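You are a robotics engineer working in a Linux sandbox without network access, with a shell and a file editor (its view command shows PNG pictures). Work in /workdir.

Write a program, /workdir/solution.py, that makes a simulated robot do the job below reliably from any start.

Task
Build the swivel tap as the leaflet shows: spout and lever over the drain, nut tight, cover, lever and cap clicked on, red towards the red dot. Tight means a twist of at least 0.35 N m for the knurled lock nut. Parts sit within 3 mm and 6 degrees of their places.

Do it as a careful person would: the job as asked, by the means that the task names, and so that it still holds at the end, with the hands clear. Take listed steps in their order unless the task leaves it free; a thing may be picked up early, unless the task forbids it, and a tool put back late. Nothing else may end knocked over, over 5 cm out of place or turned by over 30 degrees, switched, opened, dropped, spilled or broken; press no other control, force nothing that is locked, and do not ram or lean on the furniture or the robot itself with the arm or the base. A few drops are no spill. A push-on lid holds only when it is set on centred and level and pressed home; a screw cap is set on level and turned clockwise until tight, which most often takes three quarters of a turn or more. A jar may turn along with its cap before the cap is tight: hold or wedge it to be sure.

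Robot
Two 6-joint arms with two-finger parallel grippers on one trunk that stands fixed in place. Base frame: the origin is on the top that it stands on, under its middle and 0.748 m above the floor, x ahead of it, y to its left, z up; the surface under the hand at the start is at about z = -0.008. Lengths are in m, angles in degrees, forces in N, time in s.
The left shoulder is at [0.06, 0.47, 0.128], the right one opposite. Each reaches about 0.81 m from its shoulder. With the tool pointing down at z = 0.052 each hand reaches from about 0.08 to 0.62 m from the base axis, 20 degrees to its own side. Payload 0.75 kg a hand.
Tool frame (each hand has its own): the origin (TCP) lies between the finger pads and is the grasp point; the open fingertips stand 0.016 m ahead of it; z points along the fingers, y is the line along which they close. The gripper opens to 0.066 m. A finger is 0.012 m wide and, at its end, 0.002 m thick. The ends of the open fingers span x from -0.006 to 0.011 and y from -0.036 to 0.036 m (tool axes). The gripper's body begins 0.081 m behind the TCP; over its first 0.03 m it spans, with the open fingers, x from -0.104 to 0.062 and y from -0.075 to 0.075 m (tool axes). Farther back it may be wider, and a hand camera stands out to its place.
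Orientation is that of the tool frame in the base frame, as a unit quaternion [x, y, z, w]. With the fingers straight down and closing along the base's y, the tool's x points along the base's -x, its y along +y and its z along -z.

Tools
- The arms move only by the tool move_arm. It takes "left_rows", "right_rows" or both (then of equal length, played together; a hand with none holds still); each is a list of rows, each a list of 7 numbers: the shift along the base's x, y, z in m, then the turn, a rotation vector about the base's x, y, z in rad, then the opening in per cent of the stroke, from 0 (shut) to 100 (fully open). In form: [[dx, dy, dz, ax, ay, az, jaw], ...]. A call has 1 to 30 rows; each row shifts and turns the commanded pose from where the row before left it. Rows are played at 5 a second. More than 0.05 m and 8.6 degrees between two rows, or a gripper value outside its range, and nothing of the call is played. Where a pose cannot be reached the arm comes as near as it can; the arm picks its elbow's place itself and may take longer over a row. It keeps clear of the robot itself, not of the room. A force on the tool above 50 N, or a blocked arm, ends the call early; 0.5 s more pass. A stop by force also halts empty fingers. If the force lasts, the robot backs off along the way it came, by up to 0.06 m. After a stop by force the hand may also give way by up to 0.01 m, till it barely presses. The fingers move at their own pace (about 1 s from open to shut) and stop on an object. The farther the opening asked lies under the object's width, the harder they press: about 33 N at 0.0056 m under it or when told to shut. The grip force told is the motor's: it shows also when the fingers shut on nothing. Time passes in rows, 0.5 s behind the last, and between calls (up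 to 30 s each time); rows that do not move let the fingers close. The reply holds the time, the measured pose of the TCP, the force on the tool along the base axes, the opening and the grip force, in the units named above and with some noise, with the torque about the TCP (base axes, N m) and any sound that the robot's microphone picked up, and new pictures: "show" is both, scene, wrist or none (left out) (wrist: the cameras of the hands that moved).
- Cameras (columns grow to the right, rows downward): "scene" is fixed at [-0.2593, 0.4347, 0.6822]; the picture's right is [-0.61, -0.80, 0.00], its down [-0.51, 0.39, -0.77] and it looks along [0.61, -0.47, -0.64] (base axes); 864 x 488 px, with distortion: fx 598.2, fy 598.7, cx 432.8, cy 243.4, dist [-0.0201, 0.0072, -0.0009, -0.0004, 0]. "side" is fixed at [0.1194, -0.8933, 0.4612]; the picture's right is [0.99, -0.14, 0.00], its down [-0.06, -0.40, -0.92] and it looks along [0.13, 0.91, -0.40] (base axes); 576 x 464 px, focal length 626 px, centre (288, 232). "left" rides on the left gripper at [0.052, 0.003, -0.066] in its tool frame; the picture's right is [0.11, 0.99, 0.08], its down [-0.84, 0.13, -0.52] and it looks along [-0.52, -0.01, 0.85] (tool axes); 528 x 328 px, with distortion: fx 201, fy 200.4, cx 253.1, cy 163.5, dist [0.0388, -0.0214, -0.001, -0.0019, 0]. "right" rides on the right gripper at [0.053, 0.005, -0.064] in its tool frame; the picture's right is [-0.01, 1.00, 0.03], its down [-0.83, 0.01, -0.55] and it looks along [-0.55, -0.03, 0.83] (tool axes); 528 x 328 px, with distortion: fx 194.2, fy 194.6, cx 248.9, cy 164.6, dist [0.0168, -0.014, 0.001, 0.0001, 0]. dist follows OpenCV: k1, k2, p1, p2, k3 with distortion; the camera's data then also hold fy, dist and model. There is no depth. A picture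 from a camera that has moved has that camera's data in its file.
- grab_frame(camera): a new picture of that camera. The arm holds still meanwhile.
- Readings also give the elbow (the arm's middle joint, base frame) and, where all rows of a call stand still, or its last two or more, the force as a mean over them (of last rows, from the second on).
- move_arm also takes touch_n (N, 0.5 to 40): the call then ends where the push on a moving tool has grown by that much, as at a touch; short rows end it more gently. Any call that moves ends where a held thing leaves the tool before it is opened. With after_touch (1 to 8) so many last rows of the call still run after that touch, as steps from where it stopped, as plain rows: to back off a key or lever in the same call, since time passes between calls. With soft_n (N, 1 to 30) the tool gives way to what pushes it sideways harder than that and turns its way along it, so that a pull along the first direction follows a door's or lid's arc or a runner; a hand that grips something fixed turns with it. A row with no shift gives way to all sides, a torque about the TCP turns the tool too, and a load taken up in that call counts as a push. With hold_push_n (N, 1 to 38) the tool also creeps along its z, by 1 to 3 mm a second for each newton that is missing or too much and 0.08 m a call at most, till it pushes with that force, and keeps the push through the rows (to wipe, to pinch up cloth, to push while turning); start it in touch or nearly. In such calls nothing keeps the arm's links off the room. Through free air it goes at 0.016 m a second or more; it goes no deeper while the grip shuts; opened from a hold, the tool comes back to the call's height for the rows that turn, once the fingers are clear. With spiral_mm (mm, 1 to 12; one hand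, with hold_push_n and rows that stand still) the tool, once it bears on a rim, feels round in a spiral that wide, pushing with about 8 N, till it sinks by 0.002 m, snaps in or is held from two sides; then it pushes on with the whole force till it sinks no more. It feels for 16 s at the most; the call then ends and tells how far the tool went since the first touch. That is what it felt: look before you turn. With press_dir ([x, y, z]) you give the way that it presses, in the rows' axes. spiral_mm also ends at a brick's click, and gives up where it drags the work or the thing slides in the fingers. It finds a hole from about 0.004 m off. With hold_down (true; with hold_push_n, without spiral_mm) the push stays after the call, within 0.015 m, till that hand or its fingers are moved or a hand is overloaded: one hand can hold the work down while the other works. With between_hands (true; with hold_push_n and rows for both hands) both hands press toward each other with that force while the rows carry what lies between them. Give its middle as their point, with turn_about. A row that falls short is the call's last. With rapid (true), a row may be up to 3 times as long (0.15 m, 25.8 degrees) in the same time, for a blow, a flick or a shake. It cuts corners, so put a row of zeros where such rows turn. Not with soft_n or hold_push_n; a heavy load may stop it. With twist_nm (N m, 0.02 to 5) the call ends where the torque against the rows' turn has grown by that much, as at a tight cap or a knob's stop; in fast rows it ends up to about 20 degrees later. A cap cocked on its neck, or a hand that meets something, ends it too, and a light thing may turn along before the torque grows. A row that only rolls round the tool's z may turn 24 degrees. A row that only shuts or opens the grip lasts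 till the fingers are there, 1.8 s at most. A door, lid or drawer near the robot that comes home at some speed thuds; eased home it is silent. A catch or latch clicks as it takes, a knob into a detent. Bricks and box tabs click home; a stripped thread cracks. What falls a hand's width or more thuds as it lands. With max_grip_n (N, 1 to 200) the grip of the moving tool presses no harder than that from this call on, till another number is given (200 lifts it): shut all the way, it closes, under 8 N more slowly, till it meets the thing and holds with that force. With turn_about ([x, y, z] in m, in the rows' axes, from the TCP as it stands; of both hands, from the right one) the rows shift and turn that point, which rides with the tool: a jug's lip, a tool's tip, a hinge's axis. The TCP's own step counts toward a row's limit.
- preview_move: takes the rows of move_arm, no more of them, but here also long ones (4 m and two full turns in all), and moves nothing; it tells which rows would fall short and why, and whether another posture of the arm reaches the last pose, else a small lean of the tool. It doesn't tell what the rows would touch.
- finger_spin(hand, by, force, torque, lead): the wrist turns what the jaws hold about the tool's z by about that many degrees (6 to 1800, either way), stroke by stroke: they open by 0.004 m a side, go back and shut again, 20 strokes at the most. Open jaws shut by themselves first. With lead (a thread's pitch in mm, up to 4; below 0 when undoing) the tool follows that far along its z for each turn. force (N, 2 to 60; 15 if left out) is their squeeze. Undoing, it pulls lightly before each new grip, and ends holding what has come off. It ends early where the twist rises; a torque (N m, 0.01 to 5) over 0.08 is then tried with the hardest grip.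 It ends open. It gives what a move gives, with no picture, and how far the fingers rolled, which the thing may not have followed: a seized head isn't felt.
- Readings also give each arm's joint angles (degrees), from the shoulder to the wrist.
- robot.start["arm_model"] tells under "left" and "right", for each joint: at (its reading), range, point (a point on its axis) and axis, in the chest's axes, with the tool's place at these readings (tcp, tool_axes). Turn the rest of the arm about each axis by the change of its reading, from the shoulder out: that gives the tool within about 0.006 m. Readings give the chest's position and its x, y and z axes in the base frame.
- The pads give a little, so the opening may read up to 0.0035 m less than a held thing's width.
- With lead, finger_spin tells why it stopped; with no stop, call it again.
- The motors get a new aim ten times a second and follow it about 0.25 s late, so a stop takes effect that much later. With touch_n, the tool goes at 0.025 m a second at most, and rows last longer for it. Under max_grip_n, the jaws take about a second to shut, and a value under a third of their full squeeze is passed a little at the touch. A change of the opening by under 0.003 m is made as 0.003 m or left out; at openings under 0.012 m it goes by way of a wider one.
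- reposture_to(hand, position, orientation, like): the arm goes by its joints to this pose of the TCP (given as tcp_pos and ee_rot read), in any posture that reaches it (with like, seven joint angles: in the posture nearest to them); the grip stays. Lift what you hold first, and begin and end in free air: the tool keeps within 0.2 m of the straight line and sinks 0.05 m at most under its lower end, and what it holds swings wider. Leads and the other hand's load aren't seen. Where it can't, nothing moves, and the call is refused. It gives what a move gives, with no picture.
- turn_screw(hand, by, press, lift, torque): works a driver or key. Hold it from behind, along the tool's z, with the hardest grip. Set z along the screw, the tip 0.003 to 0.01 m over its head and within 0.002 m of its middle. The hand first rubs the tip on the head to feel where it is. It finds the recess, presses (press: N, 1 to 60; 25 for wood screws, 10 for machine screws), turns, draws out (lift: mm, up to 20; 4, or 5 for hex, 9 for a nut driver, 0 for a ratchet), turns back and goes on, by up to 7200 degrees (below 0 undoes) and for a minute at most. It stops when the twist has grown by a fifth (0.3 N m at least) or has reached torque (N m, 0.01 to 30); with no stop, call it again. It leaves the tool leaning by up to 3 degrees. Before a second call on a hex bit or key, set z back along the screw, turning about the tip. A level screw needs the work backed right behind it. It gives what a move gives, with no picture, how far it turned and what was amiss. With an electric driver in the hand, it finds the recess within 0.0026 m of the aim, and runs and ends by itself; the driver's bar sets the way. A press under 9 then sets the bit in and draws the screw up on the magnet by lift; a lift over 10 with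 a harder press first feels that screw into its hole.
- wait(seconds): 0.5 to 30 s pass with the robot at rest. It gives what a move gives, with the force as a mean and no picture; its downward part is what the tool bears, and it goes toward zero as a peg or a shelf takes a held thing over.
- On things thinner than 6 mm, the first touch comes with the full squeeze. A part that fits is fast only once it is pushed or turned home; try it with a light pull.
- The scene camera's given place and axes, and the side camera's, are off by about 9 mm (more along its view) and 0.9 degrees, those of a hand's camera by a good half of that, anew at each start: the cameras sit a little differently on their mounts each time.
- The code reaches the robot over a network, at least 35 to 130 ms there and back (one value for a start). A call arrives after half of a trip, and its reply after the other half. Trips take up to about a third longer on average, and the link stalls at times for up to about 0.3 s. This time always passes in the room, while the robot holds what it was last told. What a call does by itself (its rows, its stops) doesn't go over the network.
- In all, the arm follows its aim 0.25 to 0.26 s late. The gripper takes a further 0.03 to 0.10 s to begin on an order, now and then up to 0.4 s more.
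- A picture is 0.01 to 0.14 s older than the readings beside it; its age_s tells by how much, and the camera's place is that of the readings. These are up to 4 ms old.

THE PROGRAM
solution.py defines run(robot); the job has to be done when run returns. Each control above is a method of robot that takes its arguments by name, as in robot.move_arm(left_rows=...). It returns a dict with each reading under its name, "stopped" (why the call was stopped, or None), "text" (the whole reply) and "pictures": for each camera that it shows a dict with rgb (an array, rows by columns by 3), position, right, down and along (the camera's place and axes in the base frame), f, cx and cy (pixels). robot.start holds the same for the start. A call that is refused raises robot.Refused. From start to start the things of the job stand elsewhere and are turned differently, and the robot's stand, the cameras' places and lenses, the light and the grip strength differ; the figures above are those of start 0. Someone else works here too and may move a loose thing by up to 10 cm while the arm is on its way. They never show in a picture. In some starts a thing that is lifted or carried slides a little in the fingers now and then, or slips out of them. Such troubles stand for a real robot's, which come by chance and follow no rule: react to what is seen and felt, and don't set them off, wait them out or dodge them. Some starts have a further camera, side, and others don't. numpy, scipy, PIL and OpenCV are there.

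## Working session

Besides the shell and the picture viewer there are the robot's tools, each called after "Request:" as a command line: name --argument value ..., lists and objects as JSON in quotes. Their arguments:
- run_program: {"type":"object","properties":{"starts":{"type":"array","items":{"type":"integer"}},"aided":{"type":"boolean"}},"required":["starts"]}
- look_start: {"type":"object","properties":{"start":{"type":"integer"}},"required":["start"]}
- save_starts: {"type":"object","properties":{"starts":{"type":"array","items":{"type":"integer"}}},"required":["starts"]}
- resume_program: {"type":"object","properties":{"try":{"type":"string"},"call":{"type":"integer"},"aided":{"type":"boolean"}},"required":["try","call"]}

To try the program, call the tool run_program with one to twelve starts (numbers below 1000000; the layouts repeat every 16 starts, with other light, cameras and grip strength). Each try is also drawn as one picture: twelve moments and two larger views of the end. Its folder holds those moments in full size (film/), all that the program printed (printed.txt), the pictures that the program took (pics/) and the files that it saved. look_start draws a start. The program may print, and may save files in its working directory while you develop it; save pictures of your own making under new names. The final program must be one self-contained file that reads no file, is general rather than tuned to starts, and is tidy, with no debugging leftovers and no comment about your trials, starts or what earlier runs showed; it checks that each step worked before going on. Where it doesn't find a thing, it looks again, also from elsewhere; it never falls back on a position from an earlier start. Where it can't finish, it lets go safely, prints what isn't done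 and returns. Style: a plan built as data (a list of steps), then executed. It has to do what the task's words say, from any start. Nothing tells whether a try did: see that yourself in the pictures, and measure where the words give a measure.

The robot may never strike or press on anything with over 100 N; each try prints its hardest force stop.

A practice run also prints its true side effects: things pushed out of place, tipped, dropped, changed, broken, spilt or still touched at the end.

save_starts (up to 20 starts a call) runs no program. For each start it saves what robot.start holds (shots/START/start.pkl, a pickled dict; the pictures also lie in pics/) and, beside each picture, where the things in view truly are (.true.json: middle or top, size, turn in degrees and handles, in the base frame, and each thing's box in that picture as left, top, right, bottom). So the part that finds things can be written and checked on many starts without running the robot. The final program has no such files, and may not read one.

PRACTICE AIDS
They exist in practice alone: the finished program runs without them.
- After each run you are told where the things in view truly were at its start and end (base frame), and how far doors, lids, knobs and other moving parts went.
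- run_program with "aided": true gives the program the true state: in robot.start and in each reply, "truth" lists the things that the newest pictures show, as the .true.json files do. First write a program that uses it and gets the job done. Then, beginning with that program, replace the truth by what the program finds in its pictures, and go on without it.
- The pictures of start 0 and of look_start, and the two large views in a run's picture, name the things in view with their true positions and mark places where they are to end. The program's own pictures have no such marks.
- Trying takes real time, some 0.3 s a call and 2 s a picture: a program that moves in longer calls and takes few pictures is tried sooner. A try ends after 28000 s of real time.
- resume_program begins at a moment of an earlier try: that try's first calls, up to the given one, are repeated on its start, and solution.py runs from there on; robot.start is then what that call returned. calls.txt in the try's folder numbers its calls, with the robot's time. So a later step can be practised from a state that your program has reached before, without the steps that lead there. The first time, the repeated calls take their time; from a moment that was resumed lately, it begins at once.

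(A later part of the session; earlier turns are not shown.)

Request:
run_program --starts '[511,500,510]' --aided true

```text
start 511: the program ran to its end; ended at 1234 s after 553 calls; force stops 0; side effects: none; picture: runs/063_start511/film.png
truly, at the start (base frame, m): slide ring middle [0.34, 0.222, -0.004], turned 51.0 degrees; chrome spout middle [0.433, -0.168, 0.013], turned -64.0 degrees; slide ring middle [0.096, 0.203, -0.004], turned -16.0 degrees; tap cartridge middle [0.374, -0.08, 0.024], turned -133.0 degrees; knurled lock nut middle [0.302, -0.302, 0.0], turned 36.0 degrees; dome cover middle [0.235, -0.191, 0.005], turned 170.0 degrees; tap lever middle [0.291, 0.392, 0.007], turned -19.0 degrees; index cap middle [0.031, -0.157, -0.003], turned 87.0 degrees; plumbing toolbox lid middle [0.491, 0.578, 0.162], turned to -0.0 degrees (shut 0.0, open 105.0); plumbing toolbox middle [0.492, 0.578, 0.055], turned -79.0 degrees; leaflet middle [0.567, 0.141, 0.125], turned -80.0 degrees
truly, at the end (base frame, m): slide ring middle [0.291, 0.068, 0.095], turned -1.0 degrees; chrome spout middle [0.235, 0.06, 0.068], turned -82.0 degrees; slide ring middle [0.291, 0.068, 0.044], turned -157.0 degrees; tap cartridge middle [0.29, 0.067, 0.111], turned -79.0 degrees; knurled lock nut middle [0.292, 0.068, 0.111], turned -80.0 degrees; dome cover middle [0.235, -0.191, 0.005], turned 170.0 degrees; tap lever middle [0.291, 0.392, 0.007], turned -19.0 degrees; index cap middle [0.031, -0.157, -0.003], turned 87.0 degrees; plumbing toolbox lid middle [0.491, 0.578, 0.162], turned to -0.0 degrees (shut 0.0, open 105.0); leaflet middle [0.567, 0.141, 0.125], turned -80.0 degrees; plumbing toolbox middle [0.492, 0.578, 0.055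], turned -79.0 degrees
truly, parts that move: plumbing toolbox lid turns from 0 (shut) to 105 (open) degrees: -0 at the start, -0 to -0 on the way, -0 at the end
TROUBLE 114 no arm can bring the spout from where it lies
TROUBLE 410 the lock nut binds short of its seat
TROUBLE 434 the lock nut is not seen on its thread
TROUBLE 460 the lock nut binds short of its seat
TROUBLE 489 the lock nut binds short of its seat
TROUBLE 519 the lock nut binds short of its seat
TROUBLE 544 the lock nut binds short of its seat
GAVE UP tighten the lock nut
calls 552 t 1011
   TRUE ring z37.7, spout z42.4 a-1 t2, cartridge z75.5 a2, ring z85.9 t2, nut z98.2

start 500: the program ran to its end; ended at 1853 s after 633 calls; force stops 0; side effects: none; picture: runs/063_start500/film.png
truly, at the start (base frame, m): slide ring middle [0.157, -0.034, 0.001], turned 33.0 degrees; chrome spout middle [0.234, 0.309, 0.016], turned 168.0 degrees; slide ring middle [0.319, 0.325, 0.001], turned 128.0 degrees; tap cartridge middle [0.478, 0.081, 0.025], turned 133.0 degrees; knurled lock nut middle [0.375, -0.282, 0.004], turned -115.0 degrees; dome cover middle [0.322, -0.098, 0.008], turned -18.0 degrees; tap lever middle [0.402, 0.156, 0.01], turned -36.0 degrees; index cap middle [0.139, -0.089, 0.001], turned -19.0 degrees; leaflet middle [0.658, -0.009, 0.138], turned -92.0 degrees
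truly, at the end (base frame, m): slide ring middle [0.403, 0.044, 0.088], turned -123.0 degrees; chrome spout middle [0.353, 0.046, 0.064], turned -93.0 degrees; slide ring middle [0.404, 0.044, 0.043], turned -122.0 degrees; tap cartridge middle [0.405, 0.043, 0.109], turned 80.0 degrees; knurled lock nut middle [0.375, -0.282, 0.004], turned -115.0 degrees; dome cover middle [0.322, -0.098, 0.008], turned -18.0 degrees; tap lever middle [0.402, 0.156, 0.01], turned -36.0 degrees; index cap middle [0.139, -0.089, 0.001], turned -19.0 degrees
truly, parts that move: plumbing toolbox lid turns from 0 (shut) to 105 (open) degrees: -0 at the start, -0 to -0 on the way, -0 at the end
TROUBLE 287 the cartridge is not between the fingers
TROUBLE 359 the cartridge is not to be seen on the table
TROUBLE 425 the cartridge is not to be seen on the table
TROUBLE 491 the cartridge is not to be seen on the table
TROUBLE 557 the cartridge is not to be seen on the table
TROUBLE 623 the cartridge is not to be seen on the table
GAVE UP set the cartridge in, its lug in the notch
calls 632 t 1960
   TRUE ring z37.9, spout z42.2 a2 t2, cartridge z82.8 a175 t1, ring z85.0 t2

start 510: the program ran to its end; ended at 1194 s after 452 calls; force stops 0; side effects: none; picture: runs/063_start510/film.png
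truly, at the start (base frame, m): slide ring middle [0.27, 0.302, 0.001], turned 94.0 degrees; chrome spout middle [0.218, 0.174, 0.017], turned 82.0 degrees; slide ring middle [0.136, 0.056, 0.001], turned -43.0 degrees; tap cartridge middle [0.261, -0.322, 0.027], turned 85.0 degrees; knurled lock nut middle [0.209, -0.283, 0.004], turned 178.0 degrees; dome cover middle [0.194, -0.17, 0.009], turned 54.0 degrees; tap lever middle [0.347, -0.206, 0.011], turned -50.0 degrees; index cap middle [0.286, -0.355, 0.001], turned 126.0 degrees; leaflet middle [0.572, -0.017, 0.137], turned -87.0 degrees; plumbing toolbox lid middle [0.519, 0.441, 0.167], turned to -0.0 degrees (shut 0.0, open 105.0)
truly, at the end (base frame, m): slide ring middle [0.316, -0.047, 0.097], turned 176.0 degrees; chrome spout middle [0.262, -0.053, 0.07], turned -84.0 degrees; slide ring middle [0.317, -0.047, 0.047], turned 114.0 degrees; tap cartridge middle [0.315, -0.048, 0.112], turned -85.0 degrees; knurled lock nut middle [0.317, -0.048, 0.113], turned -26.0 degrees; dome cover middle [0.194, -0.17, 0.009], turned 54.0 degrees; tap lever middle [0.347, -0.206, 0.011], turned -50.0 degrees; index cap middle [0.286, -0.355, 0.001], turned 126.0 degrees; leaflet middle [0.572, -0.017, 0.137], turned -87.0 degrees; plumbing toolbox lid middle [0.519, 0.441, 0.167], turned to -0.0 degrees (shut 0.0, open 105.0); plumbing toolbox middle [0.52, 0.441, 0.059], turned -92.0 degrees
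truly, parts that move: plumbing toolbox lid turns from 0 (shut) to 105 (open) degrees: -0 at the start, -0 to -0 on the way, -0 at the end
TROUBLE 117 no arm can bring the spout from where it lies
calls 451 t 992
   TRUE ring z37.5, spout z41.4 a-1 t2, cartridge z74.4 a-2, ring z84.1 t2, nut z97.7
```

```bash
cd /workdir && grep -h "^plate\|TRUE\|top lock nut\| turn \|TROUBLE\|SEAT" runs/063_start511/log.txt | cut -c1-150; echo; grep -h " tap " runs/063_start511/log.txt | tail -16 | cut -c1-100; echo; grep -h "==\|TROUBLE\|stock\|close\b\|guess" runs/063_start511/log.txt runs/063_start510/log.txt | cut -c1-130
```

```text
   TRUE 
plate [ 0.2902  0.0676 -0.0008] 0.0010569239739728253 1.0 8
[113] SEAT slide ring [-0.4 0.4 -0.2 | -0.0 0.0 -0.0] 0.67/212 lean 0.0 true-est [1. 0. 2.] yaw 0 tilt 0
   TRUE ring z37.7
TROUBLE 114 no arm can bring the spout from where it lies
[220] SEAT spout [-0.5 -0.5 -1.0 | 0.0 -0.0 -0.5] 0.54/228 lean 0.0 true-est [ 2.  1. -1.] yaw 2 tilt 2
   TRUE ring z37.7, spout z42.4 a-0 t2
[258] SEAT slide ring [-0.5 0.9 -0.3 | -0.0 -0.0 -0.0] 0.62/239 lean 0.0 true-est [ 1. -1.  2.] yaw 0 tilt 2
   TRUE ring z37.7, spout z42.4 a-1 t2, ring z85.9 t2
[307] SEAT cartridge [-0.5 0.3 -1.6 | 0.0 0.0 -0.4] 0.67/266 lean 0.0 true-est [ 2. -1.  3.] yaw 2 tilt 0
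   TRUE ring z37.7, spout z42.4 a-1 t2, cartridge z75.5 a2, ring z85.9 t2
[348] SEAT lock nut [-0.5 -0.3 -0.1 | 0.0 -0.0 -0.0] 0.55/214 lean 0.0 true-est [2. 1. 3.] yaw 0 tilt 0
   TRUE ring z37.7, spout z42.4 a-1 t2, cartridge z75.5 a2 t1, ring z85.9 t2, nut z103.0
[353] top lock nut [0.1 -1.0 1.2 | -0.0 -0.0 0.0] 0.62/114 lean 0.0 true-est [2. 1. 1.] yaw 0 tilt 0 102
[357] turn 225 False [-0.29 -0.42  0.11] [ 0.0012  0.0041 -0.0007] l w47.7 g32 F[-1.  2.  0.]
[365] turn 225 False [-0.56 -0.55  0.12] [ 0.0005  0.0031 -0.0004] l w47.7 g32 F[-2.  2.  2.]
[378] turn 226 False [-0.32 -0.19  0.14] [ 0.001   0.0037 -0.0013] l w48.3 g32 F[-2.  1.  4.]
[386] turn 226 False [0.4  0.11 0.08] [ 0.0008  0.0036 -0.0007] l w48.6 g33 F[ 4. -5.  4.]
[397] turn 224 True [ 0.02 -0.07 -0.49] [ 0.0006  0.0033 -0.002 ] l w47.4 g30 F[-1.  1.  1.]
[410] top lock nut [1.9 -5.7 5.8 | -0.0 -0.0 -0.0] 0.47/111 lean 0.0 true-est [-0.  6. -4.] yaw 0 tilt 0 102
TROUBLE 410 the lock nut binds short of its seat
[418] top lock nut [0.3 -0.4 -6.7 | -0.0 0.0 -0.0] 0.75/113 lean 0.0 true-est [2. 1. 2.] yaw 0 tilt 0 96.1
[424] turn 3 True [-0.08  0.02 -0.52] [-0.0005  0.0007 -0.    ] l w48.0 g33 F[-0.  2.  0.]
[434] top lock nut [1.8 -6.6 7.4 | -0.0 -0.0 0.0] 0.33/111 lean 0.0 true-est [ 0.  7. -5.] yaw 0 tilt 0 103
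TROUBLE 434 the lock nut is not seen on its thread
[442] top lock nut [1.8 -5.1 7.0 | -0.0 -0.0 -0.0] 0.45/115 lean 0.0 true-est [-0.  5. -5.] yaw 0 tilt 0 103
[448] turn 2 True [-0.14  0.07 -0.51] [-0.0007 -0.0002 -0.0005] l w48.0 g33 F[-0.  2. -0.]
[460] top lock nut [0.4 -0.9 -6.8 | -0.0 0.0 -0.0] 0.71/114 lean 0.0 true-est [1. 1. 2.] yaw 0 tilt 0 96.3
TROUBLE 460 the lock nut binds short of its seat
[468] top lock nut [2.2 -5.0 6.0 | 0.0 0.0 -0.0] 0.41/115 lean 0.0 true-est [-0.  5. -4.] yaw 0 tilt 0 102
[476] turn 3 True [ 0.    0.29 -0.85] [-0.0007 -0.005   0.0006] l w47.4 g31 F[ 3. -6.  0.]
[489] top lock nut [2.4 -5.6 0.9 | 0.0 0.0 -0.0] 0.49/116 lean 0.0 true-est [-1.  6. -5.] yaw 0 tilt 0 103
TROUBLE 489 the lock nut binds short of its seat
[497] top lock nut [0.3 -0.6 -7.1 | 0.0 0.0 -0.0] 0.85/114 lean 0.0 true-est [1. 1. 2.] yaw 0 tilt 0 96
[507] turn 2 True [-0.16  0.28 -0.78] [-0.0002 -0.0002  0.    ] l w47.4 g33 F[1. 1. 1.]
[519] top lock nut [1.6 -6.7 8.4 | -0.0 -0.0 0.0] 0.43/115 lean 0.0 true-est [ 0.  7. -6.] yaw 0 tilt 0 104
TROUBLE 519 the lock nut binds short of its seat
[527] top lock nut [2.1 -4.5 -1.3 | 0.0 0.0 -0.0] 0.44/115 lean 0.0 true-est [-0.  5. -5.] yaw 0 tilt 0 103
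[533] turn 3 True [-0.12  0.14 -0.66] [-0.0016 -0.0008 -0.0007] l w48.0 g33 F[1. 0. 0.]
[544] top lock nut [0.2 -0.6 -6.9 | -0.0 -0.0 -0.0] 0.74/114 lean 0.0 true-est [2. 1. 2.] yaw 0 tilt 0 96.3
TROUBLE 544 the lock nut binds short of its seat
   TRUE ring z37.7, spout z42.4 a-1 t2, cartridge z75.5 a2, ring z85.9 t2, nut z98.2

[343] tap right plate [-0.1 -0.4 1.1 | -0.0 -0.0 0.0] 1.00/25 lean 0.0 
[344] tap left plate [-0.1 -0.1 -0.0 | -0.0 0.0 0.0] 0.79/149 lean 0.0 
[347] tap left plate [0.0 0.1 0.0 | -0.0 0.0 0.0] 0.78/149 lean 0.0 
[348] tap right plate [-0.1 -0.3 0.2 | 0.0 -0.0 0.0] 0.97/36 lean 0.0 
[353] tap left plate [-0.2 0.7 -0.9 | -0.0 -0.0 -0.0] 0.89/152 lean 0.0 
[410] tap left plate [-0.2 1.6 0.1 | -0.0 -0.0 -0.0] 0.89/147 lean 0.0 
[418] tap left plate [-1.8 5.8 -0.3 | -0.0 -0.0 -0.0] 0.86/142 lean 0.0 
[434] tap left plate [-0.6 0.2 0.4 | -0.0 -0.0 -0.0] 0.89/148 lean 0.0 
[442] tap left plate [-0.0 0.3 -0.2 | -0.0 -0.0 -0.0] 0.89/150 lean 0.0 
[460] tap left plate [-1.9 5.2 0.4 | -0.0 0.0 -0.0] 0.88/141 lean 0.0 
[468] tap left plate [-0.3 0.7 -0.7 | -0.0 -0.0 -0.0] 0.89/148 lean 0.0 
[489] tap left plate [-1.8 4.8 0.5 | -0.0 -0.0 -0.0] 0.87/139 lean 0.0 
[497] tap left plate [-2.5 5.8 -0.2 | -0.0 -0.0 -0.0] 0.87/142 lean 0.0 
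[519] tap left plate [-0.5 0.7 -0.0 | -0.0 -0.0 -0.0] 0.89/150 lean 0.0 
[527] tap left plate [-1.0 5.4 -0.0 | -0.0 -0.0 -0.0] 0.85/144 lean 0.0 
[544] tap left plate [-2.3 5.2 0.0 | -0.0 -0.0 -0.0] 0.87/141 lean 0.0 

[66] stock slide ring 0.691 true-est [ 2. -0.  3.] yaw 0 tilt 0
[66] stock slide ring 0.618 true-est [ 1. -1.  3.] yaw 0 tilt 0
[66] stock lock nut 0.456 true-est [2. 0. 3.] yaw 0 tilt 0
[66] stock cover 0.532 true-est [ 2. -0.  3.] yaw -0 tilt 0
[66] stock spout 0.561 true-est [ 443. -740.    3.] yaw 28 tilt 0
[66] stock cartridge 0.442 true-est [1. 1. 3.] yaw -1 tilt 0
[66] stock cap 0.394 true-est [4. 1. 3.] yaw -0 tilt 0
[66] stock lever 0.437 true-est [ 0. -0.  3.] yaw -0 tilt 0
[67] == slide ring left 3.19 True 0
TROUBLE 114 no arm can bring the spout from where it lies
[128] guess 0.35 [0.2199 0.0559 0.1197] 0
[138] close 0.179 [ 0.0621  0.0187 -0.0114] 1.21e-06 true-est [ 422. -162.    3.] yaw 57 tilt 0
[164] guess 0.441 [ 0.4193 -0.1751  0.0108] 8.54e-07
[174] close 0.515 [ 0.4821 -0.1424 -0.0095] 1.5 true-est [ 2. -0.  1.] yaw -1 tilt 0
[174] == spout right 5.39 True -10
[221] == slide ring left 0.812 True 0
[259] == cartridge right 4.96 True -20
[308] == lock nut right 3.46 True -20
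TROUBLE 410 the lock nut binds short of its seat
TROUBLE 434 the lock nut is not seen on its thread
TROUBLE 460 the lock nut binds short of its seat
TROUBLE 489 the lock nut binds short of its seat
TROUBLE 519 the lock nut binds short of its seat
TROUBLE 544 the lock nut binds short of its seat
[67] stock slide ring 0.585 true-est [ 5. -2.  3.] yaw 0 tilt 0
[67] stock slide ring 0.505 true-est [ 5. -3.  3.] yaw -0 tilt 0
[67] stock lock nut 0.656 true-est [ 3. -1.  3.] yaw -0 tilt 0
[67] stock cover 0.618 true-est [ 3. -1.  3.] yaw 0 tilt 0
[67] stock spout 0.555 true-est [160. 769.   3.] yaw -134 tilt 0
[67] stock cartridge 0.575 true-est [ 3. -1.  3.] yaw 2 tilt 0
[67] stock cap 0.638 true-est [ 2. -1.  3.] yaw 0 tilt 0
[67] stock lever 0.61 true-est [ 2. -3.  3.] yaw -1 tilt 0
[68] == slide ring right 3.02 True 0
TROUBLE 117 no arm can bring the spout from where it lies
[132] guess 0.35 [ 0.2441 -0.0537  0.1216] 0
[142] close 0.178 [ 0.3565 -0.1618 -0.0102] 3.19 true-est [-194.  344.    7.] yaw 108 tilt 0
[142] guess 0.271 [-0.0448 -0.7985  0.0238] 170
[151] close 0.236 [ 0.0167 -0.933   0.032 ] 90.8 true-est [ 146. 1115.  -35.] yaw -107 tilt 0
[151] guess 0.227 [-0.0341 -0.8449  0.0125] 2.12
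[160] close 0.236 [ 0.0167 -0.933   0.032 ] 90.8 true-est [ 146. 1115.  -35.] yaw -107 tilt 0
[187] guess 0.609 [0.227  0.1751 0.0171] 3
[196] close 0.511 [ 0.1578  0.1867 -0.0031] 1.82 true-est [ 5. -5.  0.] yaw -0 tilt 0
[196] == spout left 3.91 True -20
[247] == slide ring left 1.68 True -10
[296] == cartridge right 1.69 True 0
[338] == lock nut right 0.979 True 0
```

```bash
cd /workdir && awk '/== cartridge/{f=1} f' runs/063_start500/log.txt | head -75 | cut -c1-170
```

```text
[211] == cartridge left 4.17 True 10
[216] measure cartridge [0.1 -0.2 -0.8 | 0.0 0.0 -0.8] 0.68/179 lean 0.0 true-est [-0.  3.  4.] yaw -174 tilt 0
[218] measure cartridge [-0.4 -0.2 -0.1 | 0.0 0.0 -4.3] 0.70/178 lean 0.1 true-est [-0.  3.  3.] yaw -169 tilt 0
[225] closed [-0.3 -0.5 -0.1 | -0.1 -0.1 -0.0] l w18.4 g33 F[-1.  0.  1.]
[227]   own cartridge [0.0 -0.3 0.6 | -0.1 -0.1 0.0] 0.58/115 lean 1.1 true-est [-0.  2.  2.] yaw -169 tilt 1
[227]   firm cartridge [-0.0 -0.3 0.6 | 0.0 -0.1 5.6] 0.69/113 lean 1.1 true-est [-0.  2.  2.] yaw -175 tilt 1
[227] load cartridge [-0.0 -0.3 0.6 | 0.0 -0.1 5.6] 0.69/113 lean 1.1 true-est [-0.  2.  2.] yaw -175 tilt 1 l w18.4 g32 F[-3.  2. -4.]
[228] posts 21 0.268
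[231] tap left plate [0.2 -0.1 -0.5 | 0.0 -0.0 -0.0] 0.92/116 lean 0.0 
[232] tap right plate [-0.4 0.3 1.0 | 0.0 -0.0 -0.0] 0.93/203 lean 0.0 
[232]   own cartridge [0.1 -0.2 -0.5 | -0.1 0.0 -0.0] 0.61/114 lean 0.4 true-est [0. 2. 2.] yaw -175 tilt 0
[232] load cartridge [-0.0 -0.1 -1.1 | -0.1 -0.0 -2.8] 0.64/261 lean 0.4 true-est [0. 2. 3.] yaw -172 tilt 0 l w18.4 g33 F[ 0.  0. -2.]
[236] over [2.0 -2.4 4.0 | -6.4 -4.9 -0.0] l w18.4 g33 F[ 4. -7.  0.]
[237] touch [1.8 -1.5 -0.5 | -6.1 -5.2 -0.3] l w18.4 g33 F[ 4. -6.  4.]
[238] slid [-0.4 0.3 -2.3 | -6.3 -5.0 -0.1] l w18.4 g33 F[  9. -13.  -1.]
[239] level [-2.9 2.8 -2.3 | 0.1 0.2 -0.4] l w18.4 g33 F[-4.  5. -4.]
[240] in [-2.5 2.2 -3.4 | 0.3 0.2 -0.3] l w18.4 g33 F[ 2. -4.  3.]
[241] down 1.5 0 [-2.7 2.2 23.2 | 0.3 0.3 -0.1] l w18.4 g33 F[-1. -0.  4.] [0. 0. 0.]
[242] down 4.5 1 [-1.8 1.9 16.0 | 0.8 0.5 -0.3] l w18.4 g33 F[-5.  6. -4.] [ 0.0012 -0.0009  0.    ]
[243] down 3.42 0 [-1.9 1.3 13.4 | 0.6 0.4 -0.0] l w18.4 g33 F[-0. -1.  4.] [ 0.0017 -0.0014  0.    ]
[244] down 4.58 0 [-1.7 1.0 7.5 | 0.5 0.5 -0.1] l w18.4 g33 F[-2.  2.  0.] [ 0.0021 -0.0015  0.    ]
[245] down 4.14 0 [-1.3 1.4 5.7 | 0.4 0.4 -0.1] l w18.4 g33 F[-3.  2.  8.] [ 0.0024 -0.0013  0.    ]
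[246] down 5.75 0 [-1.3 1.3 5.7 | 0.4 0.4 -0.1] l w18.4 g33 F[-2.  1. 11.] [ 0.0024 -0.0015  0.    ]
[247] down 8.75 1 [-1.2 1.1 5.6 | 0.6 0.2 -0.5] l w18.4 g33 F[-5.  5.  6.] [ 0.0023 -0.0015  0.    ]
[248] down 11.7 2 [-1.4 0.1 5.5 | 0.4 0.1 -0.5] l w18.4 g33 F[-5.  7.  9.] [ 0.0022 -0.0014  0.    ]
[249] down 14.7 3 [-1.6 0.1 5.3 | 0.6 0.2 -0.7] l w18.4 g33 F[-4.  6. 13.] [ 0.0022 -0.0013  0.    ]
   [250]>> left hand out of reach, approached as far as the arm can: row 11 (row 11: joint 6 at its end (1 is at the shoulder); short by 0.004 m and 3.0 degrees)
[250] down 17 4 [-2.1 1.2 5.3 | -0.1 0.8 -9.0] l w18.4 g33 F[-8. -2.  9.] [ 0.0025 -0.0012  0.    ]
   [251]>> left hand out of reach, approached as far as the arm can: row 9 (row 9: joint 6 at its end (1 is at the shoulder); short by 0.014 m and 5.0 degrees)
[251] down 17 5 [-1.9 1.7 5.4 | -0.0 0.6 -8.9] l w18.4 g34 F[ -0. -14.   8.] [ 0.003  -0.0012  0.    ]
   [252]>> left hand out of reach, approached as far as the arm can: row 9 (row 9: joint 6 at its end (1 is at the shoulder); short by 0.008 m and 6.0 degrees)
[252] down 17 6 [-2.1 2.4 5.7 | -0.2 0.9 -8.7] l w18.4 g32 F[  1. -16.   5.] [ 0.0033 -0.0016  0.    ]
   [253]>> left hand out of reach, approached as far as the arm can: row 9 (row 9: joint 6 at its end (1 is at the shoulder); short by 0.019 m and 8.0 degrees)
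[253] down 17 7 [-2.9 3.0 6.0 | -0.1 1.3 -8.3] l w18.4 g33 F[  6. -24.   1.] [ 0.0038 -0.0023  0.    ]
   [254]>> left hand out of reach, approached as far as the arm can: row 1 (row 1: joint 6 at its end (1 is at the shoulder); short by 0.014 m and 8.0 degrees)
[255] tap left plate [0.1 -0.0 0.3 | -0.0 -0.0 0.0] 0.89/121 lean 0.0 
[256] tap right plate [0.0 -0.0 -0.0 | 0.0 -0.0 -0.0] 0.91/214 lean 0.0 
[256]   own cartridge [2.3 -2.2 5.1 | -0.2 -0.0 0.0] 0.58/121 lean 1.2 true-est [ 0.  3. -4.] yaw -166 tilt 3
[256]   firm cartridge [2.1 -2.2 3.6 | -0.1 -0.1 4.8] 0.56/201 lean 1.1 true-est [ 0.  3. -2.] yaw -171 tilt 3
[256] load cartridge [3.5 -3.6 1.8 | -3.0 -2.4 3.3] 0.70/206 lean 3.3 true-est [-1.  4. -0.] yaw -169 tilt 3 l w18.4 g33 F[  6. -23.   1.]
[256] home? [0.4 -0.5 7.6 | -3.0 -1.4 -5.5] False
[257] down 1.5 0 [-0.5 1.1 8.1 | -1.2 -0.1 -1.2] l w18.4 g33 F[ -1. -14.  -2.] [0. 0. 0.]
[258] down 4.5 1 [-0.8 1.6 8.0 | -0.5 0.1 -1.1] l w18.4 g33 F[  0. -17.   3.] [ 0.     -0.0001  0.    ]
[259] down 7.5 2 [-1.4 2.2 8.1 | -0.4 0.1 -1.1] l w18.5 g33 F[ -0. -14.   5.] [ 0.     -0.0005  0.    ]
[260] down 10.5 3 [-2.7 3.4 7.3 | 0.5 0.3 1.9] l w18.3 g32 F[-6. -7.  3.] [ 0.0002 -0.0013  0.    ]
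   [261]>> left hand out of reach, approached as far as the arm can: row 11 (row 11: joint 6 at its end (1 is at the shoulder); short by 0.005 m and 3.0 degrees)
[261] down 13.5 4 [-3.9 5.3 7.3 | 1.0 0.7 -5.8] l w18.5 g34 F[ -8. -16.  10.] [ 0.0014 -0.0028  0.    ]
   [262]>> stopped in row 4 (left hand): the arm was blocked; the commanded pose is now the measured one
[263] tap left plate [-0.0 -0.0 0.4 | -0.0 -0.0 -0.0] 0.90/128 lean 0.0 
[264] tap right plate [0.1 -0.1 0.1 | 0.0 0.0 -0.0] 0.88/215 lean 0.0 
[264]   own cartridge [-1.4 -0.8 -0.9 | -0.0 0.0 -0.0] 0.47/103 lean 3.1 true-est [ 7. -2.  1.] yaw 164 tilt 3
[264]   firm cartridge [-1.3 -1.1 -0.2 | 0.1 0.0 1.5] 0.38/202 lean 3.1 true-est [ 7. -2.  0.] yaw 162 tilt 3
[264] load cartridge [8.1 -7.2 -1.5 | -5.1 -5.4 -13.8] 0.62/204 lean 4.4 true-est [-3.  5.  2.] yaw 178 tilt 3 l w17.7 g33 F[ 4. -5.  4.]
[264] home? [2.2 -1.0 5.7 | -2.9 -3.2 -13.5] False
[267] tap left plate [0.0 0.1 -0.5 | -0.0 -0.0 -0.0] 0.94/121 lean 0.0 
[268] tap right plate [-0.1 0.1 -0.1 | 0.0 0.0 -0.0] 0.93/214 lean 0.0 
[268]   own cartridge [-0.3 -0.0 1.4 | -0.1 0.1 -0.0] 0.59/126 lean 0.7 true-est [-1.  2.  1.] yaw 178 tilt 1
[268]   firm cartridge [-0.8 0.3 -0.4 | -0.2 -0.1 -5.4] 0.66/273 lean 0.8 true-est [-1.  2.  2.] yaw -177 tilt 1
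[268] load cartridge [-0.8 0.3 -0.4 | -0.2 -0.1 -5.4] 0.66/273 lean 0.8 true-est [-1.  2.  2.] yaw -177 tilt 1 l w17.6 g33 F[-4.  4. -3.]
[274] over [0.7 0.2 1.1 | 0.0 -0.1 0.2] l w17.6 g32 F[-0.  0.  0.]
[275] touch [-0.3 0.6 -6.2 | 0.4 0.3 0.1] l w17.6 g33 F[  8. -10.   4.]
[276] slid [-0.8 0.7 -5.2 | 0.4 0.3 0.0] l w17.6 g34 F[-5.  6. -4.]
[277] level [-0.3 0.4 -5.3 | 0.4 0.3 0.0] l w17.6 g33 F[ 4. -4.  2.]
[278] in [-0.1 0.6 -7.2 | 0.3 0.3 -0.1] l w17.6 g33 F[ 7. -8.  3.]
[279] down 1.5 0 [-0.6 0.7 9.8 | 0.6 0.5 -0.0] l w17.6 g33 F[  8. -10.   2.] [0. 0. 0.]
[280] down 1 0 [-0.2 0.5 5.8 | 0.2 0.1 -0.1] l w17.6 g33 F[ 7. -8.  8.] [0. 0. 0.]
[281] down 1.5 0 [0.0 0.2 5.7 | -0.2 -0.3 0.1] l w17.6 g33 F[ 4. -6. 10.] [0. 0. 0.]
[282] down 4.5 1 [-2.0 0.3 5.1 | -0.0 0.3 -0.1] l w17.5 g33 F[-4.  4.  7.] [0. 0. 0.]
[283] down 7.5 2 [-2.5 0.6 4.7 | 0.3 0.3 -0.2] l w17.5 g33 F[-9. 12. 10.] [0.0007 0.     0.    ]
[284] down 10.5 3 [-3.9 0.4 4.6 | 0.4 0.5 -0.6] l w16.5 g33 F[-10.  13.  14.] [0.0017 0.     0.    ]
   [285]>> stopped in row 9 (left hand): the held thing left the tool; the commanded pose is now the measured one
[286] tap left plate [-0.3 -0.0 -0.1 | -0.0 -0.0 -0.0] 0.91/128 lean 0.0 
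[287] tap right plate [0.0 -0.2 0.2 | -0.0 -0.0 -0.0] 0.89/214 lean 0.0 
TROUBLE 287 the cartridge is not between the fingers
[301] guess 0.35 [0.4015 0.0413 0.1119] 0
```

```bash
cd /workdir && cat src/55_table.py src/57_finding.py; sed -n '/^class Fit/,$p' src/30_vision.py; cat dev/off.py
```

```text
# ---------------------------------------------------------------- free space

POLE = Shape("pole", [], [Tube(58, 0, 85), Tube(30, 85, 500)])
ARM_FOOT = Shape(
    "arm foot", [], [Block((-110, -105, -10), (105, 105, 15)), Tube(115, 0, 90), Tube(80, 0, 140)])


def table_pixels(view):
    """The pixels that have the hue and the brightness of the table top."""
    red, _, blue = np.log(cv2.GaussianBlur(view.rgb, (0, 0), 1.5) + 5).transpose(2, 0, 1)
    bluish = blue - red > np.percentile((blue - red)[view.mask > 0], 90) - 0.2
    return np.float32(bluish & (blue > np.median(blue[bluish & (view.mask > 0)]) - 0.5))


class Table:
    """The table's level, where it is bare and where large things stand that are not parts."""

    def __init__(self, views, level, known):
        self.level = level
        self.chart = chart = Chart((-0.1, -0.75), (0.8, 0.75), 10 * MM)
        votes = voters = 0
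        for view in views:
            pixels = view.project(chart.points(level))
            votes = votes + view.shows(pixels) * view.sample(pixels, table_pixels(view))
            voters = voters + view.shows(pixels)
        bare = votes > 0.35 * voters
        for thing, height in itertools.product(known, (5 * MM, 25 * MM)):
            bare |= thing.distance(chart.points(level + height)) < 30 * MM
        self.spots = chart.points(level)[distance_transform_edt(bare) * chart.pitch > 45 * MM]
        taken = binary_opening(~bare & (chart.places[..., 0] > 0.2), np.ones((4, 4)))
        self.room = (distance_transform_edt(~taken) - distance_transform_edt(taken)).T * chart.pitch

    def distance(self, points):
        """How far points are, seen from above, from the large things."""
        cells = np.moveaxis((points[..., :2] - self.chart.low) / self.chart.pitch, -1, 0)
        return map_coordinates(self.room, cells, order=1, mode="nearest")


# ---------------------------------------------------------------- finding parts

# A tint is how much lighter, warmer and more purple than the table a surface looks.
TINT_AXES = np.float32([[1 / 3, 1 / 3, 1 / 3], [1, 0, -1], [0.5, -1, 0.5]])
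BARE, BLACK, HOLE = (-0.05, 0, 0), (-0.7, 0.22, 0), (-1.15, 0.22, 0)
CHROME, WHITE, BRASS = (-0.12, 0.45, 0), (0.1, 0.43, 0), (-0.25, 1.05, -0.17)
RED, BLUE, BRASS_HOLE = (-0.4, 1.0, 0.3), (-0.3, -0.3, 0.25), (-1.15, 0.55, -0.07)
SLIDING = spread((3, 3, 0), (0, 0, 4))  # the freedom of a fit to a part on a known level


@dataclass
class Look:
    """A part from above: circles of these radii at one height, and patches with their tints."""
    height: float
    radii: list
    patches: list


LOOKS = {
    RING: Look(7.7, [27, 21], [(arc(24, 7.7), BLACK), (arc(5, 0), BARE)]),
    SPOUT: Look(40, [26.8, 21], [(arc(24, 40), CHROME), (arc(12, 40), HOLE),
                                 (mirrored(line((-35, 10, 35.8), (-125, 10, 35.8), 9)), CHROME)]),
    CARTRIDGE: Look(34.2, [15.1], [(arc(10, 34.2), WHITE), (arc(2, 58), BRASS),
                                   (line((-17.5, -2, 27), (-17.5, 2, 27)), RED)]),
    NUT: Look(15, [22.6, 10.75], [(arc(17, 15), BRASS), (arc(6, 15), BRASS_HOLE)]),
    COVER: Look(24.4, [11], [(arc(17, 24.4), CHROME), (arc(6, 24.4), HOLE)]),
    LEVER: Look(22, [22.9], [(arc(12, 22), CHROME), (arc(1, 25), BRASS),
                             (mirrored(line((-30, 8, 21), (-82, 8, 21), 6)), CHROME)]),
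    CAP: Look(8.2, [9.45], [(arc(3, 9, 0, 5), RED), (arc(3, 9, 0, -5), BLUE)]),
}


def best_of(found):
    """The best of several (merit, part)."""
    return max(found, key=lambda each: each[0], default=(0, None))


def likeness(tints, wanted):
    tolerance = [0.35, 0.1, 0.06] + np.abs(wanted) * [0, 0.25, 0.3]
    misses = (tints.clip([-1.3, -0.35, -0.2], [0.3, 1.1, 0.35]) - wanted) / tolerance
    return 1 / (1 + (misses ** 2).sum(-1) / 3)


def circle_strength(field, radius):
    """For each cell, how well the edge field agrees with a circle of that many cells around it."""
    steps = np.arange(-int(radius) - 3, int(radius) + 4)
    offsets = np.stack(np.meshgrid(steps, steps), -1)
    band = np.exp(-((length(offsets) - radius) / 0.8) ** 2)
    kernel = doubled(offsets) * (band / band.sum() / (length(offsets) ** 2 + 1e-9))[..., None]
    return sum(cv2.filter2D(field[..., axis], -1, kernel[..., axis]) for axis in (0, 1))


def pooled(views, points, read):
    """The mean of what is read from each view at a table of points."""
    total, weights = 0, 0.3
    for view in views:
        pixels = view.project(points)
        nearness = (view.eye - points)[..., 2].clip(0) / length(view.eye - points) ** 3
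        weight = np.float32(view.shows(pixels) * nearness)[..., None]
        total, weights = total + weight * read(view, pixels), weights + weight
    return total / weights


class Pool:
    """Pictures of the table taken together; at each point the nearest and steepest count most."""

    def __init__(self, views):
        self.views, self.tints = views, {}
        self.fields = {view: edge_field(view.rgb) for view in views}
        for view in views:
            tints = np.log(view.rgb + 10) @ TINT_AXES.T
            self.tints[view] = tints - np.median(tints[table_pixels(view) * view.mask > 0], 0)

    def tints_at(self, view, pixels):
        return view.sample(pixels, self.tints[view])

    def nearest(self, place):
        seeing = [view for view in self.views if view.shows(view.project(place))]
        return sorted(seeing, key=lambda view: length(view.eye - place))[:6]

    def tint_match(self, views, part, turns):
        """For each turn of the part, how well the tints agree with its look."""
        matches = []
        for patch, wanted in LOOKS[part.shape].patches:
            tints = pooled(views, part.world(patch[:, :3] @ turns), self.tints_at)
            matches.append(likeness(tints, wanted).mean(1))
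        return np.exp(np.log(matches).mean(0))

    def edge_match(self, views, part, turns):
        """For each turn of the part, how well the pictures' edges run along its own."""
        edges = np.vstack(part.shape.edges)
        onward = part.world((edges[:, :3] + 0.1 * edges[:, 3:]) @ turns)

        def agreement(view, pixels):
            along = view.project(onward) - pixels
            along /= length(along)[..., None] + 1e-12
            return -(view.sample(pixels, self.fields[view]) * doubled(along)).sum(2, keepdims=True)

        return pooled(views, part.world(edges[:, :3] @ turns), agreement).mean((1, 2))

    def candidates(self, shape, chart, level, unit, others):
        """Where a part may stand on that level clear of the others, as (merit, part)."""
        look = LOOKS[shape]
        field = pooled(self.views, chart.points(level + look.height * unit),
                       lambda view, pixels: edge_field(view.sample(pixels), 0.6))
        score = sum(circle_strength(field, radius * unit / chart.pitch) for radius in look.radii)
        for other in others:
            score[other.distance(chart.points(level + 7 * MM)) < 6 * MM] = 0
        turns = np.array([about_z(yaw * DEG) for yaw in range(0, 360, 2 if shape.keyed else 360)])
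        score[score < maximum_filter(score, 3)] = 0
        for _, place in chart.peaks(score, 24, 5 * MM):
            part = Thing(shape, frame((*place, level)), unit)
            views = self.nearest(part.world(UP * look.height))
            tinted = self.tint_match(views, part, turns) if views else np.zeros(1)
            if tinted.max() > 0.3:
                best = (tinted + 2 * self.edge_match(views, part, turns)).argmax()
                fit = fit_edges(views, part.at(frame(part.position, turns[best].T)), SLIDING,
                                (3, 2, 1.5), others)
                yield fit.share * self.tint_match(views, fit.thing, turns[:1])[0], fit.thing


def turned_to_red(view, cap):
    """The cap, turned so that its red half and the border to its blue half are as pictured."""
    def redness(points):
        rgb = view.sample(view.project(cap.world(points))[None], method=cv2.INTER_CUBIC)[0]
        return rgb[:, 0] - rgb[:, 2]

    ring = arc(5, 9.4, pitch=0.8)[:, :3]
    x, y, _ = redness(ring) @ ring
    cap = cap.at(swung(cap.pose, np.arctan2(-x, y)))
    along, offset = np.arange(-7.5, 7.6, 0.5), 0
    for reach in (3, 1.5):
        across = offset + np.arange(-reach, reach, 0.1)
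        rise = np.diff(redness(lattice(along, across, [9.4])).reshape(len(along), -1)).clip(0) ** 2
        clearness = rise.sum(1) + 1e-9
        slope, offset = np.polyfit(along, rise @ across[1:] / clearness, 1,
                                   w=np.sqrt(np.minimum(clearness, np.median(clearness))))
        cap = cap.at(swung(cap.pose, np.arctan(slope)))
    return cap


class Fit:
    """A thing fitted to pictures. The covariance is that of a step in the pivot's frame."""
    thing: Thing
    covariance: np.ndarray
    matched: int
    shown: int

    @property
    def share(self):
        return self.matched / max(self.shown, 1)


def fit_edges(views, thing, freedom, reaches=(4, 2.5, 1.5), others=(), pivot=None, swell=0.0):
    """Moves thing until its edges lie on those of the pictures.

    freedom is the expected size of the step, axis by axis, in the frame of the pivot. swell is
    the share by which the thing may look larger or smaller in each picture.
    """
    pivot = thing.pose if pivot is None else pivot
    relative = inverse(pivot) @ thing.pose
    prior = np.diag(np.r_[np.maximum(freedom, 1e-7) ** -2.0, np.ones(len(views))])
    step, information, matched, shown = np.zeros(len(prior)), prior, 0, 0
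    for reach in reaches:
        slopes, misses, shown = [np.zeros((0, len(prior)))], [np.zeros(0)], 0
        for view, own in zip(views, swell * np.eye(len(views))):
            points, pixels, normals = view.outline(thing, others)
            if not len(points):
                continue
            shown += len(points)
            offsets, contrast = view.nearest_edges(pixels, normals, reach)
            moved = view.project(points[:, None] + 1e-5 * pivot[:3, :3].T) - pixels[:, None]
            pull = (moved * normals[:, None]).sum(2) / 1e-5
            lever = to_local(pivot, points) - step[:3]
            growth = np.outer(((pixels - pixels.mean(0)) * normals).sum(1), own)
            slopes.append(np.hstack([pull, np.cross(lever, pull), growth])[contrast > 4])
            misses.append(offsets[contrast > 4])
        slopes, misses = np.vstack(slopes), np.concatenate(misses)
        change = np.zeros(len(prior))
        for softness in reach * np.array([1, 0.6, 0.4, 0.25, 0.25]):
            weights = 1 / (softness ** 2 + (misses - slopes @ change) ** 2)
            information = slopes.T * weights @ slopes + prior
            change = np.linalg.solve(information, slopes.T * weights @ misses - prior @ step)
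        step[:6] += change[:6]
        thing = thing.at(pivot @ step_pose(step[:6]) @ relative)
        matched = int((np.abs(misses - slopes @ change) < 0.7).sum())
    return Fit(thing, np.linalg.inv(information)[:6, :6], matched, shown)


def edge_field(rgb, blur=1.0):
    """For each pixel the direction of its edge, as a doubled angle, weighted by its clearness."""
    smooth = cv2.GaussianBlur(rgb, (0, 0), 0.8)
    gx, gy = cv2.Sobel(smooth, -1, 1, 0) / 8, cv2.Sobel(smooth, -1, 0, 1) / 8
    xx, yy, xy = (gx * gx).sum(2), (gy * gy).sum(2), (gx * gy).sum(2)
    field = np.dstack([xx - yy, 2 * xy]) / (xx + yy + 40)[..., None]
    return cv2.GaussianBlur(field, (0, 0), blur)


def doubled(normals):
    x, y = normals[..., 0], normals[..., 1]
    return np.stack([x * x - y * y, 2 * x * y], -1)


def fit_mount(views, mount):
    """The camera's pose in the tool frame, from where the fingers show in its pictures."""
    fingers = Thing(finger_shape(views[0].width), inverse(mount), MM)
    copies = []
    for view in views:
        copy = View.__new__(View)
        vars(copy).update(vars(view), pose=np.eye(4), mask=np.pad(view.mask[3:-3, 3:-3] | 1, 3))
        copies.append(copy)
    first = copies[0]
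    light = cv2.GaussianBlur(np.mean([np.log(v.rgb.max(2) + 20) for v in views], 0), (0, 0), 1.5)
    edges = fingers.shape.edges[0][::3]
    points = fingers.world(edges[:, :3])
    pixels = first.project(points)
    along = first.project(fingers.world(edges[:, :3] + 0.1 * edges[:, 3:])) - pixels
    normals = along[:, ::-1] * [1, -1] / length(along)[:, None]
    middles = np.outer(np.sign(edges[:, 1]), [0, views[0].width / 2 / MM + 6, 0]) + [4, 0, -10]
    normals *= np.sign(((pixels - first.project(fingers.world(middles))) * normals).sum(1))[:, None]
    shifts = lattice(*[np.arange(-21, 21.1, 1.5) * MM] * 3)
    pixels = first.project(points + shifts[:, None])
    contrast = (first.sample(pixels + 3 * normals, light)
                - first.sample(pixels - 3 * normals, light))
    best = (np.tanh(2 * contrast) * first.shows(pixels)).sum(1).argmax()
    return fit_edges(copies, fingers.at(frame(shifts[best]) @ fingers.pose), spread(5, 0.5),
                     (6, 4, 2.5, 1.5), pivot=np.eye(4))


class Chart:
    """A level grid on which pictures are laid out as seen from above."""

    def __init__(self, low, high, pitch):
        self.low, self.pitch = np.array(low, float), pitch
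        axes = [np.arange(a, b, pitch) for a, b in zip(low, high)]
        self.places = np.stack(np.meshgrid(*axes), -1)

    def points(self, height):
        return np.dstack([self.places, np.full(self.places.shape[:2], height)])

    def lay_out(self, view, height):
        pixels = view.project(self.points(height))
        return view.sample(pixels), view.shows(pixels)

    def peaks(self, score, count, apart):
        """The best cells of score, as (value, place), no two of them near each other."""
        score, found = score.copy(), []
        for _ in range(count):
            cell = np.unravel_index(score.argmax(), score.shape)
            found.append((score[cell], self.places[cell]))
            score[length(self.places - self.places[cell]) < apart] = -np.inf
        return found


def spot_strength(image, radius):
    """How far a disc of that radius stands out from its ground on every side."""
    inner = cv2.GaussianBlur(image, (0, 0), radius / 2.5)
    size = int(1.9 * radius)
    ring = cv2.circle(np.zeros((2 * size + 1,) * 2, np.uint8), (size, size), size, 1)
    return inner - cv2.dilate(inner, ring) * 0.5 - cv2.filter2D(inner, -1, ring / ring.sum()) * 0.5


def find_plate(view, unit=MM):
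    """Looks for the two dots and the drain; gives the plate's fit and the red dot's side."""
    chart = Chart((0.0, -0.4), (0.65, 0.45), 2 * MM)
    rgb, shown = chart.lay_out(view, 0.0)
    red, green, blue = np.log(rgb + 10).transpose(2, 0, 1)
    reds = chart.peaks(spot_strength(red - green, 4.5) * shown, 5, 20 * MM)
    blues = chart.peaks(spot_strength(blue - red, 4.5) * shown, 5, 20 * MM)
    drains = chart.peaks(spot_strength(-green, 8) * shown, 12, 30 * MM)
    best = None
    for (_, one), (_, other), (_, drain) in itertools.product(reds, blues, drains):
        ahead, across = (one + other) / 2 - drain, one - other
        if not (0.07 < length(ahead) < 0.13 and 0.075 < length(across) < 0.125
                and abs(ahead @ across) < 0.2 * length(ahead) * length(across)):
            continue
        side = np.sign(ahead[0] * across[1] - ahead[1] * across[0])
        axes = about_z(np.arctan2(ahead[1], ahead[0]))
        plate = Thing(PLATE, frame(np.r_[drain, 0] - axes @ DRAIN * unit, axes), unit)
        marks = np.array([DOT * [1, side, 1], DOT * [1, -side, 1], DRAIN])
        seen = view.project(np.c_[[one, other, drain], np.zeros(3)])

        def misses(step):
            pixels = view.project(plate.at(plate.pose @ step_pose(step)).world(marks))
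            return np.r_[(pixels - seen).ravel(), step / spread(50, (3, 3, 10))]

        plate = plate.at(plate.pose @ step_pose(least_squares(misses, np.zeros(6)).x))
        fit = fit_edges([view], plate, spread(20, 4), (7, 5, 4, 2.5, 1.5))
        if fit.share > 0.6 and fit.matched > 120 and (not best or fit.matched > best[0].matched):
            best = fit, side
    return best


import sys,pickle,glob,json,numpy as np,cv2
sys.path.insert(0,'/workdir'); sys.path.insert(0,'/workdir/dev')
from mont import mont
from scipy.spatial.transform import Rotation as Rot
np.set_printoptions(precision=4,suppress=True,linewidth=200)
def pics(run):
    f=glob.glob(f'/workdir/runs/{run}*/log.pkl')[0]
    return [e[1] for e in pickle.load(open(f,'rb')) if e[0]=='pic']
def bgr(p): return np.ascontiguousarray(p['rgb'][:,:,::-1])
def KD(p): return np.array([[p['f'],0,p['cx']],[0,p.get('fy',p['f']),p['cy']],[0,0,1]]),np.array(p.get('dist',np.zeros(5)),float)
def pose(p): return np.array([p['right'],p['down'],p['along']]).T,np.array(p['position'])
class End(Exception): pass
class Replay:
    class Refused(Exception): pass
    def __init__(s,run): s.log=pickle.load(open(glob.glob(f'/workdir/runs/{run}/rec.pkl')[0],'rb')); s.start=s.log[0][2]; s.i=0
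    def __getattr__(s,n):
        def f(**k):
            s.i+=1
            if s.i>=len(s.log) or s.log[s.i][0]!=n: raise End(f'diverged at {s.i}')
            return s.log[s.i][2]
        return f
def closeups(run):
    from core import View
    pp,unit,o=pickle.load(open(f'/workdir/runs/{run}/close.pkl','rb')); out=[]
    for n,P,d in o:
        v=View.__new__(View); vars(v).update(d); out.append((n,P,v))
    return pp,unit,out
def crop(v,p,rad,things=(),size=300,others=(),gam=0.8):
    c=v.project(np.array(p)); r=rad*v.focal[0]/((np.array(p)-v.eye)@v.pose[:3,2]); k=size/(2*r)
    M=np.array([[k,0,size/2-k*c[0]],[0,k,size/2-k*c[1]]])
    if v.arm is not None: M=np.array([[-k,0,size/2+k*c[0]],[0,-k,size/2+k*c[1]]])
    im=cv2.warpAffine((255*(v.rgb[:,:,::-1]/255)**gam).astype(np.uint8),M,(size,size),flags=cv2.INTER_CUBIC)
    for t,col in zip(things,[(0,255,0),(0,255,255),(255,0,255),(255,255,0)]*5):
        for u in v.outline(t,[o for o in others if o is not t])[1]@M[:,:2].T+M[:,2]: cv2.circle(im,tuple(int(x) for x in u*16),12,col,-1,cv2.LINE_AA,4)
    return im
def load_cp(path):
    import core
    core.REC=None
    return core._U(open(path,'rb')).load()
def rec(run): return pickle.load(open(f'/workdir/runs/{run}/rec.pkl','rb'))
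def view_at(cell,log,i):
    n,k,r=log[i]; name=k.get('camera') or list(r['pictures'])[0]
    import core
    if name in('scene','side'): return core.View(r['pictures'][name])
    a=cell.arms[name=='right']; j=i
    while f'{name}_width' not in log[j][2]: j-=1
    a.take_in(log[j][2]); return a.view_of(r['pictures'][name])
def saved_view(cell,run,name,width):
    d=json.load(open(f'/workdir/runs/{run}/pics/{name}.json')); d['rgb']=cv2.imread(f'/workdir/runs/{run}/pics/{name}.png')[:,:,::-1]
    a=cell.arms['right' in name]; a.width=width; return a.view_of(d)
```

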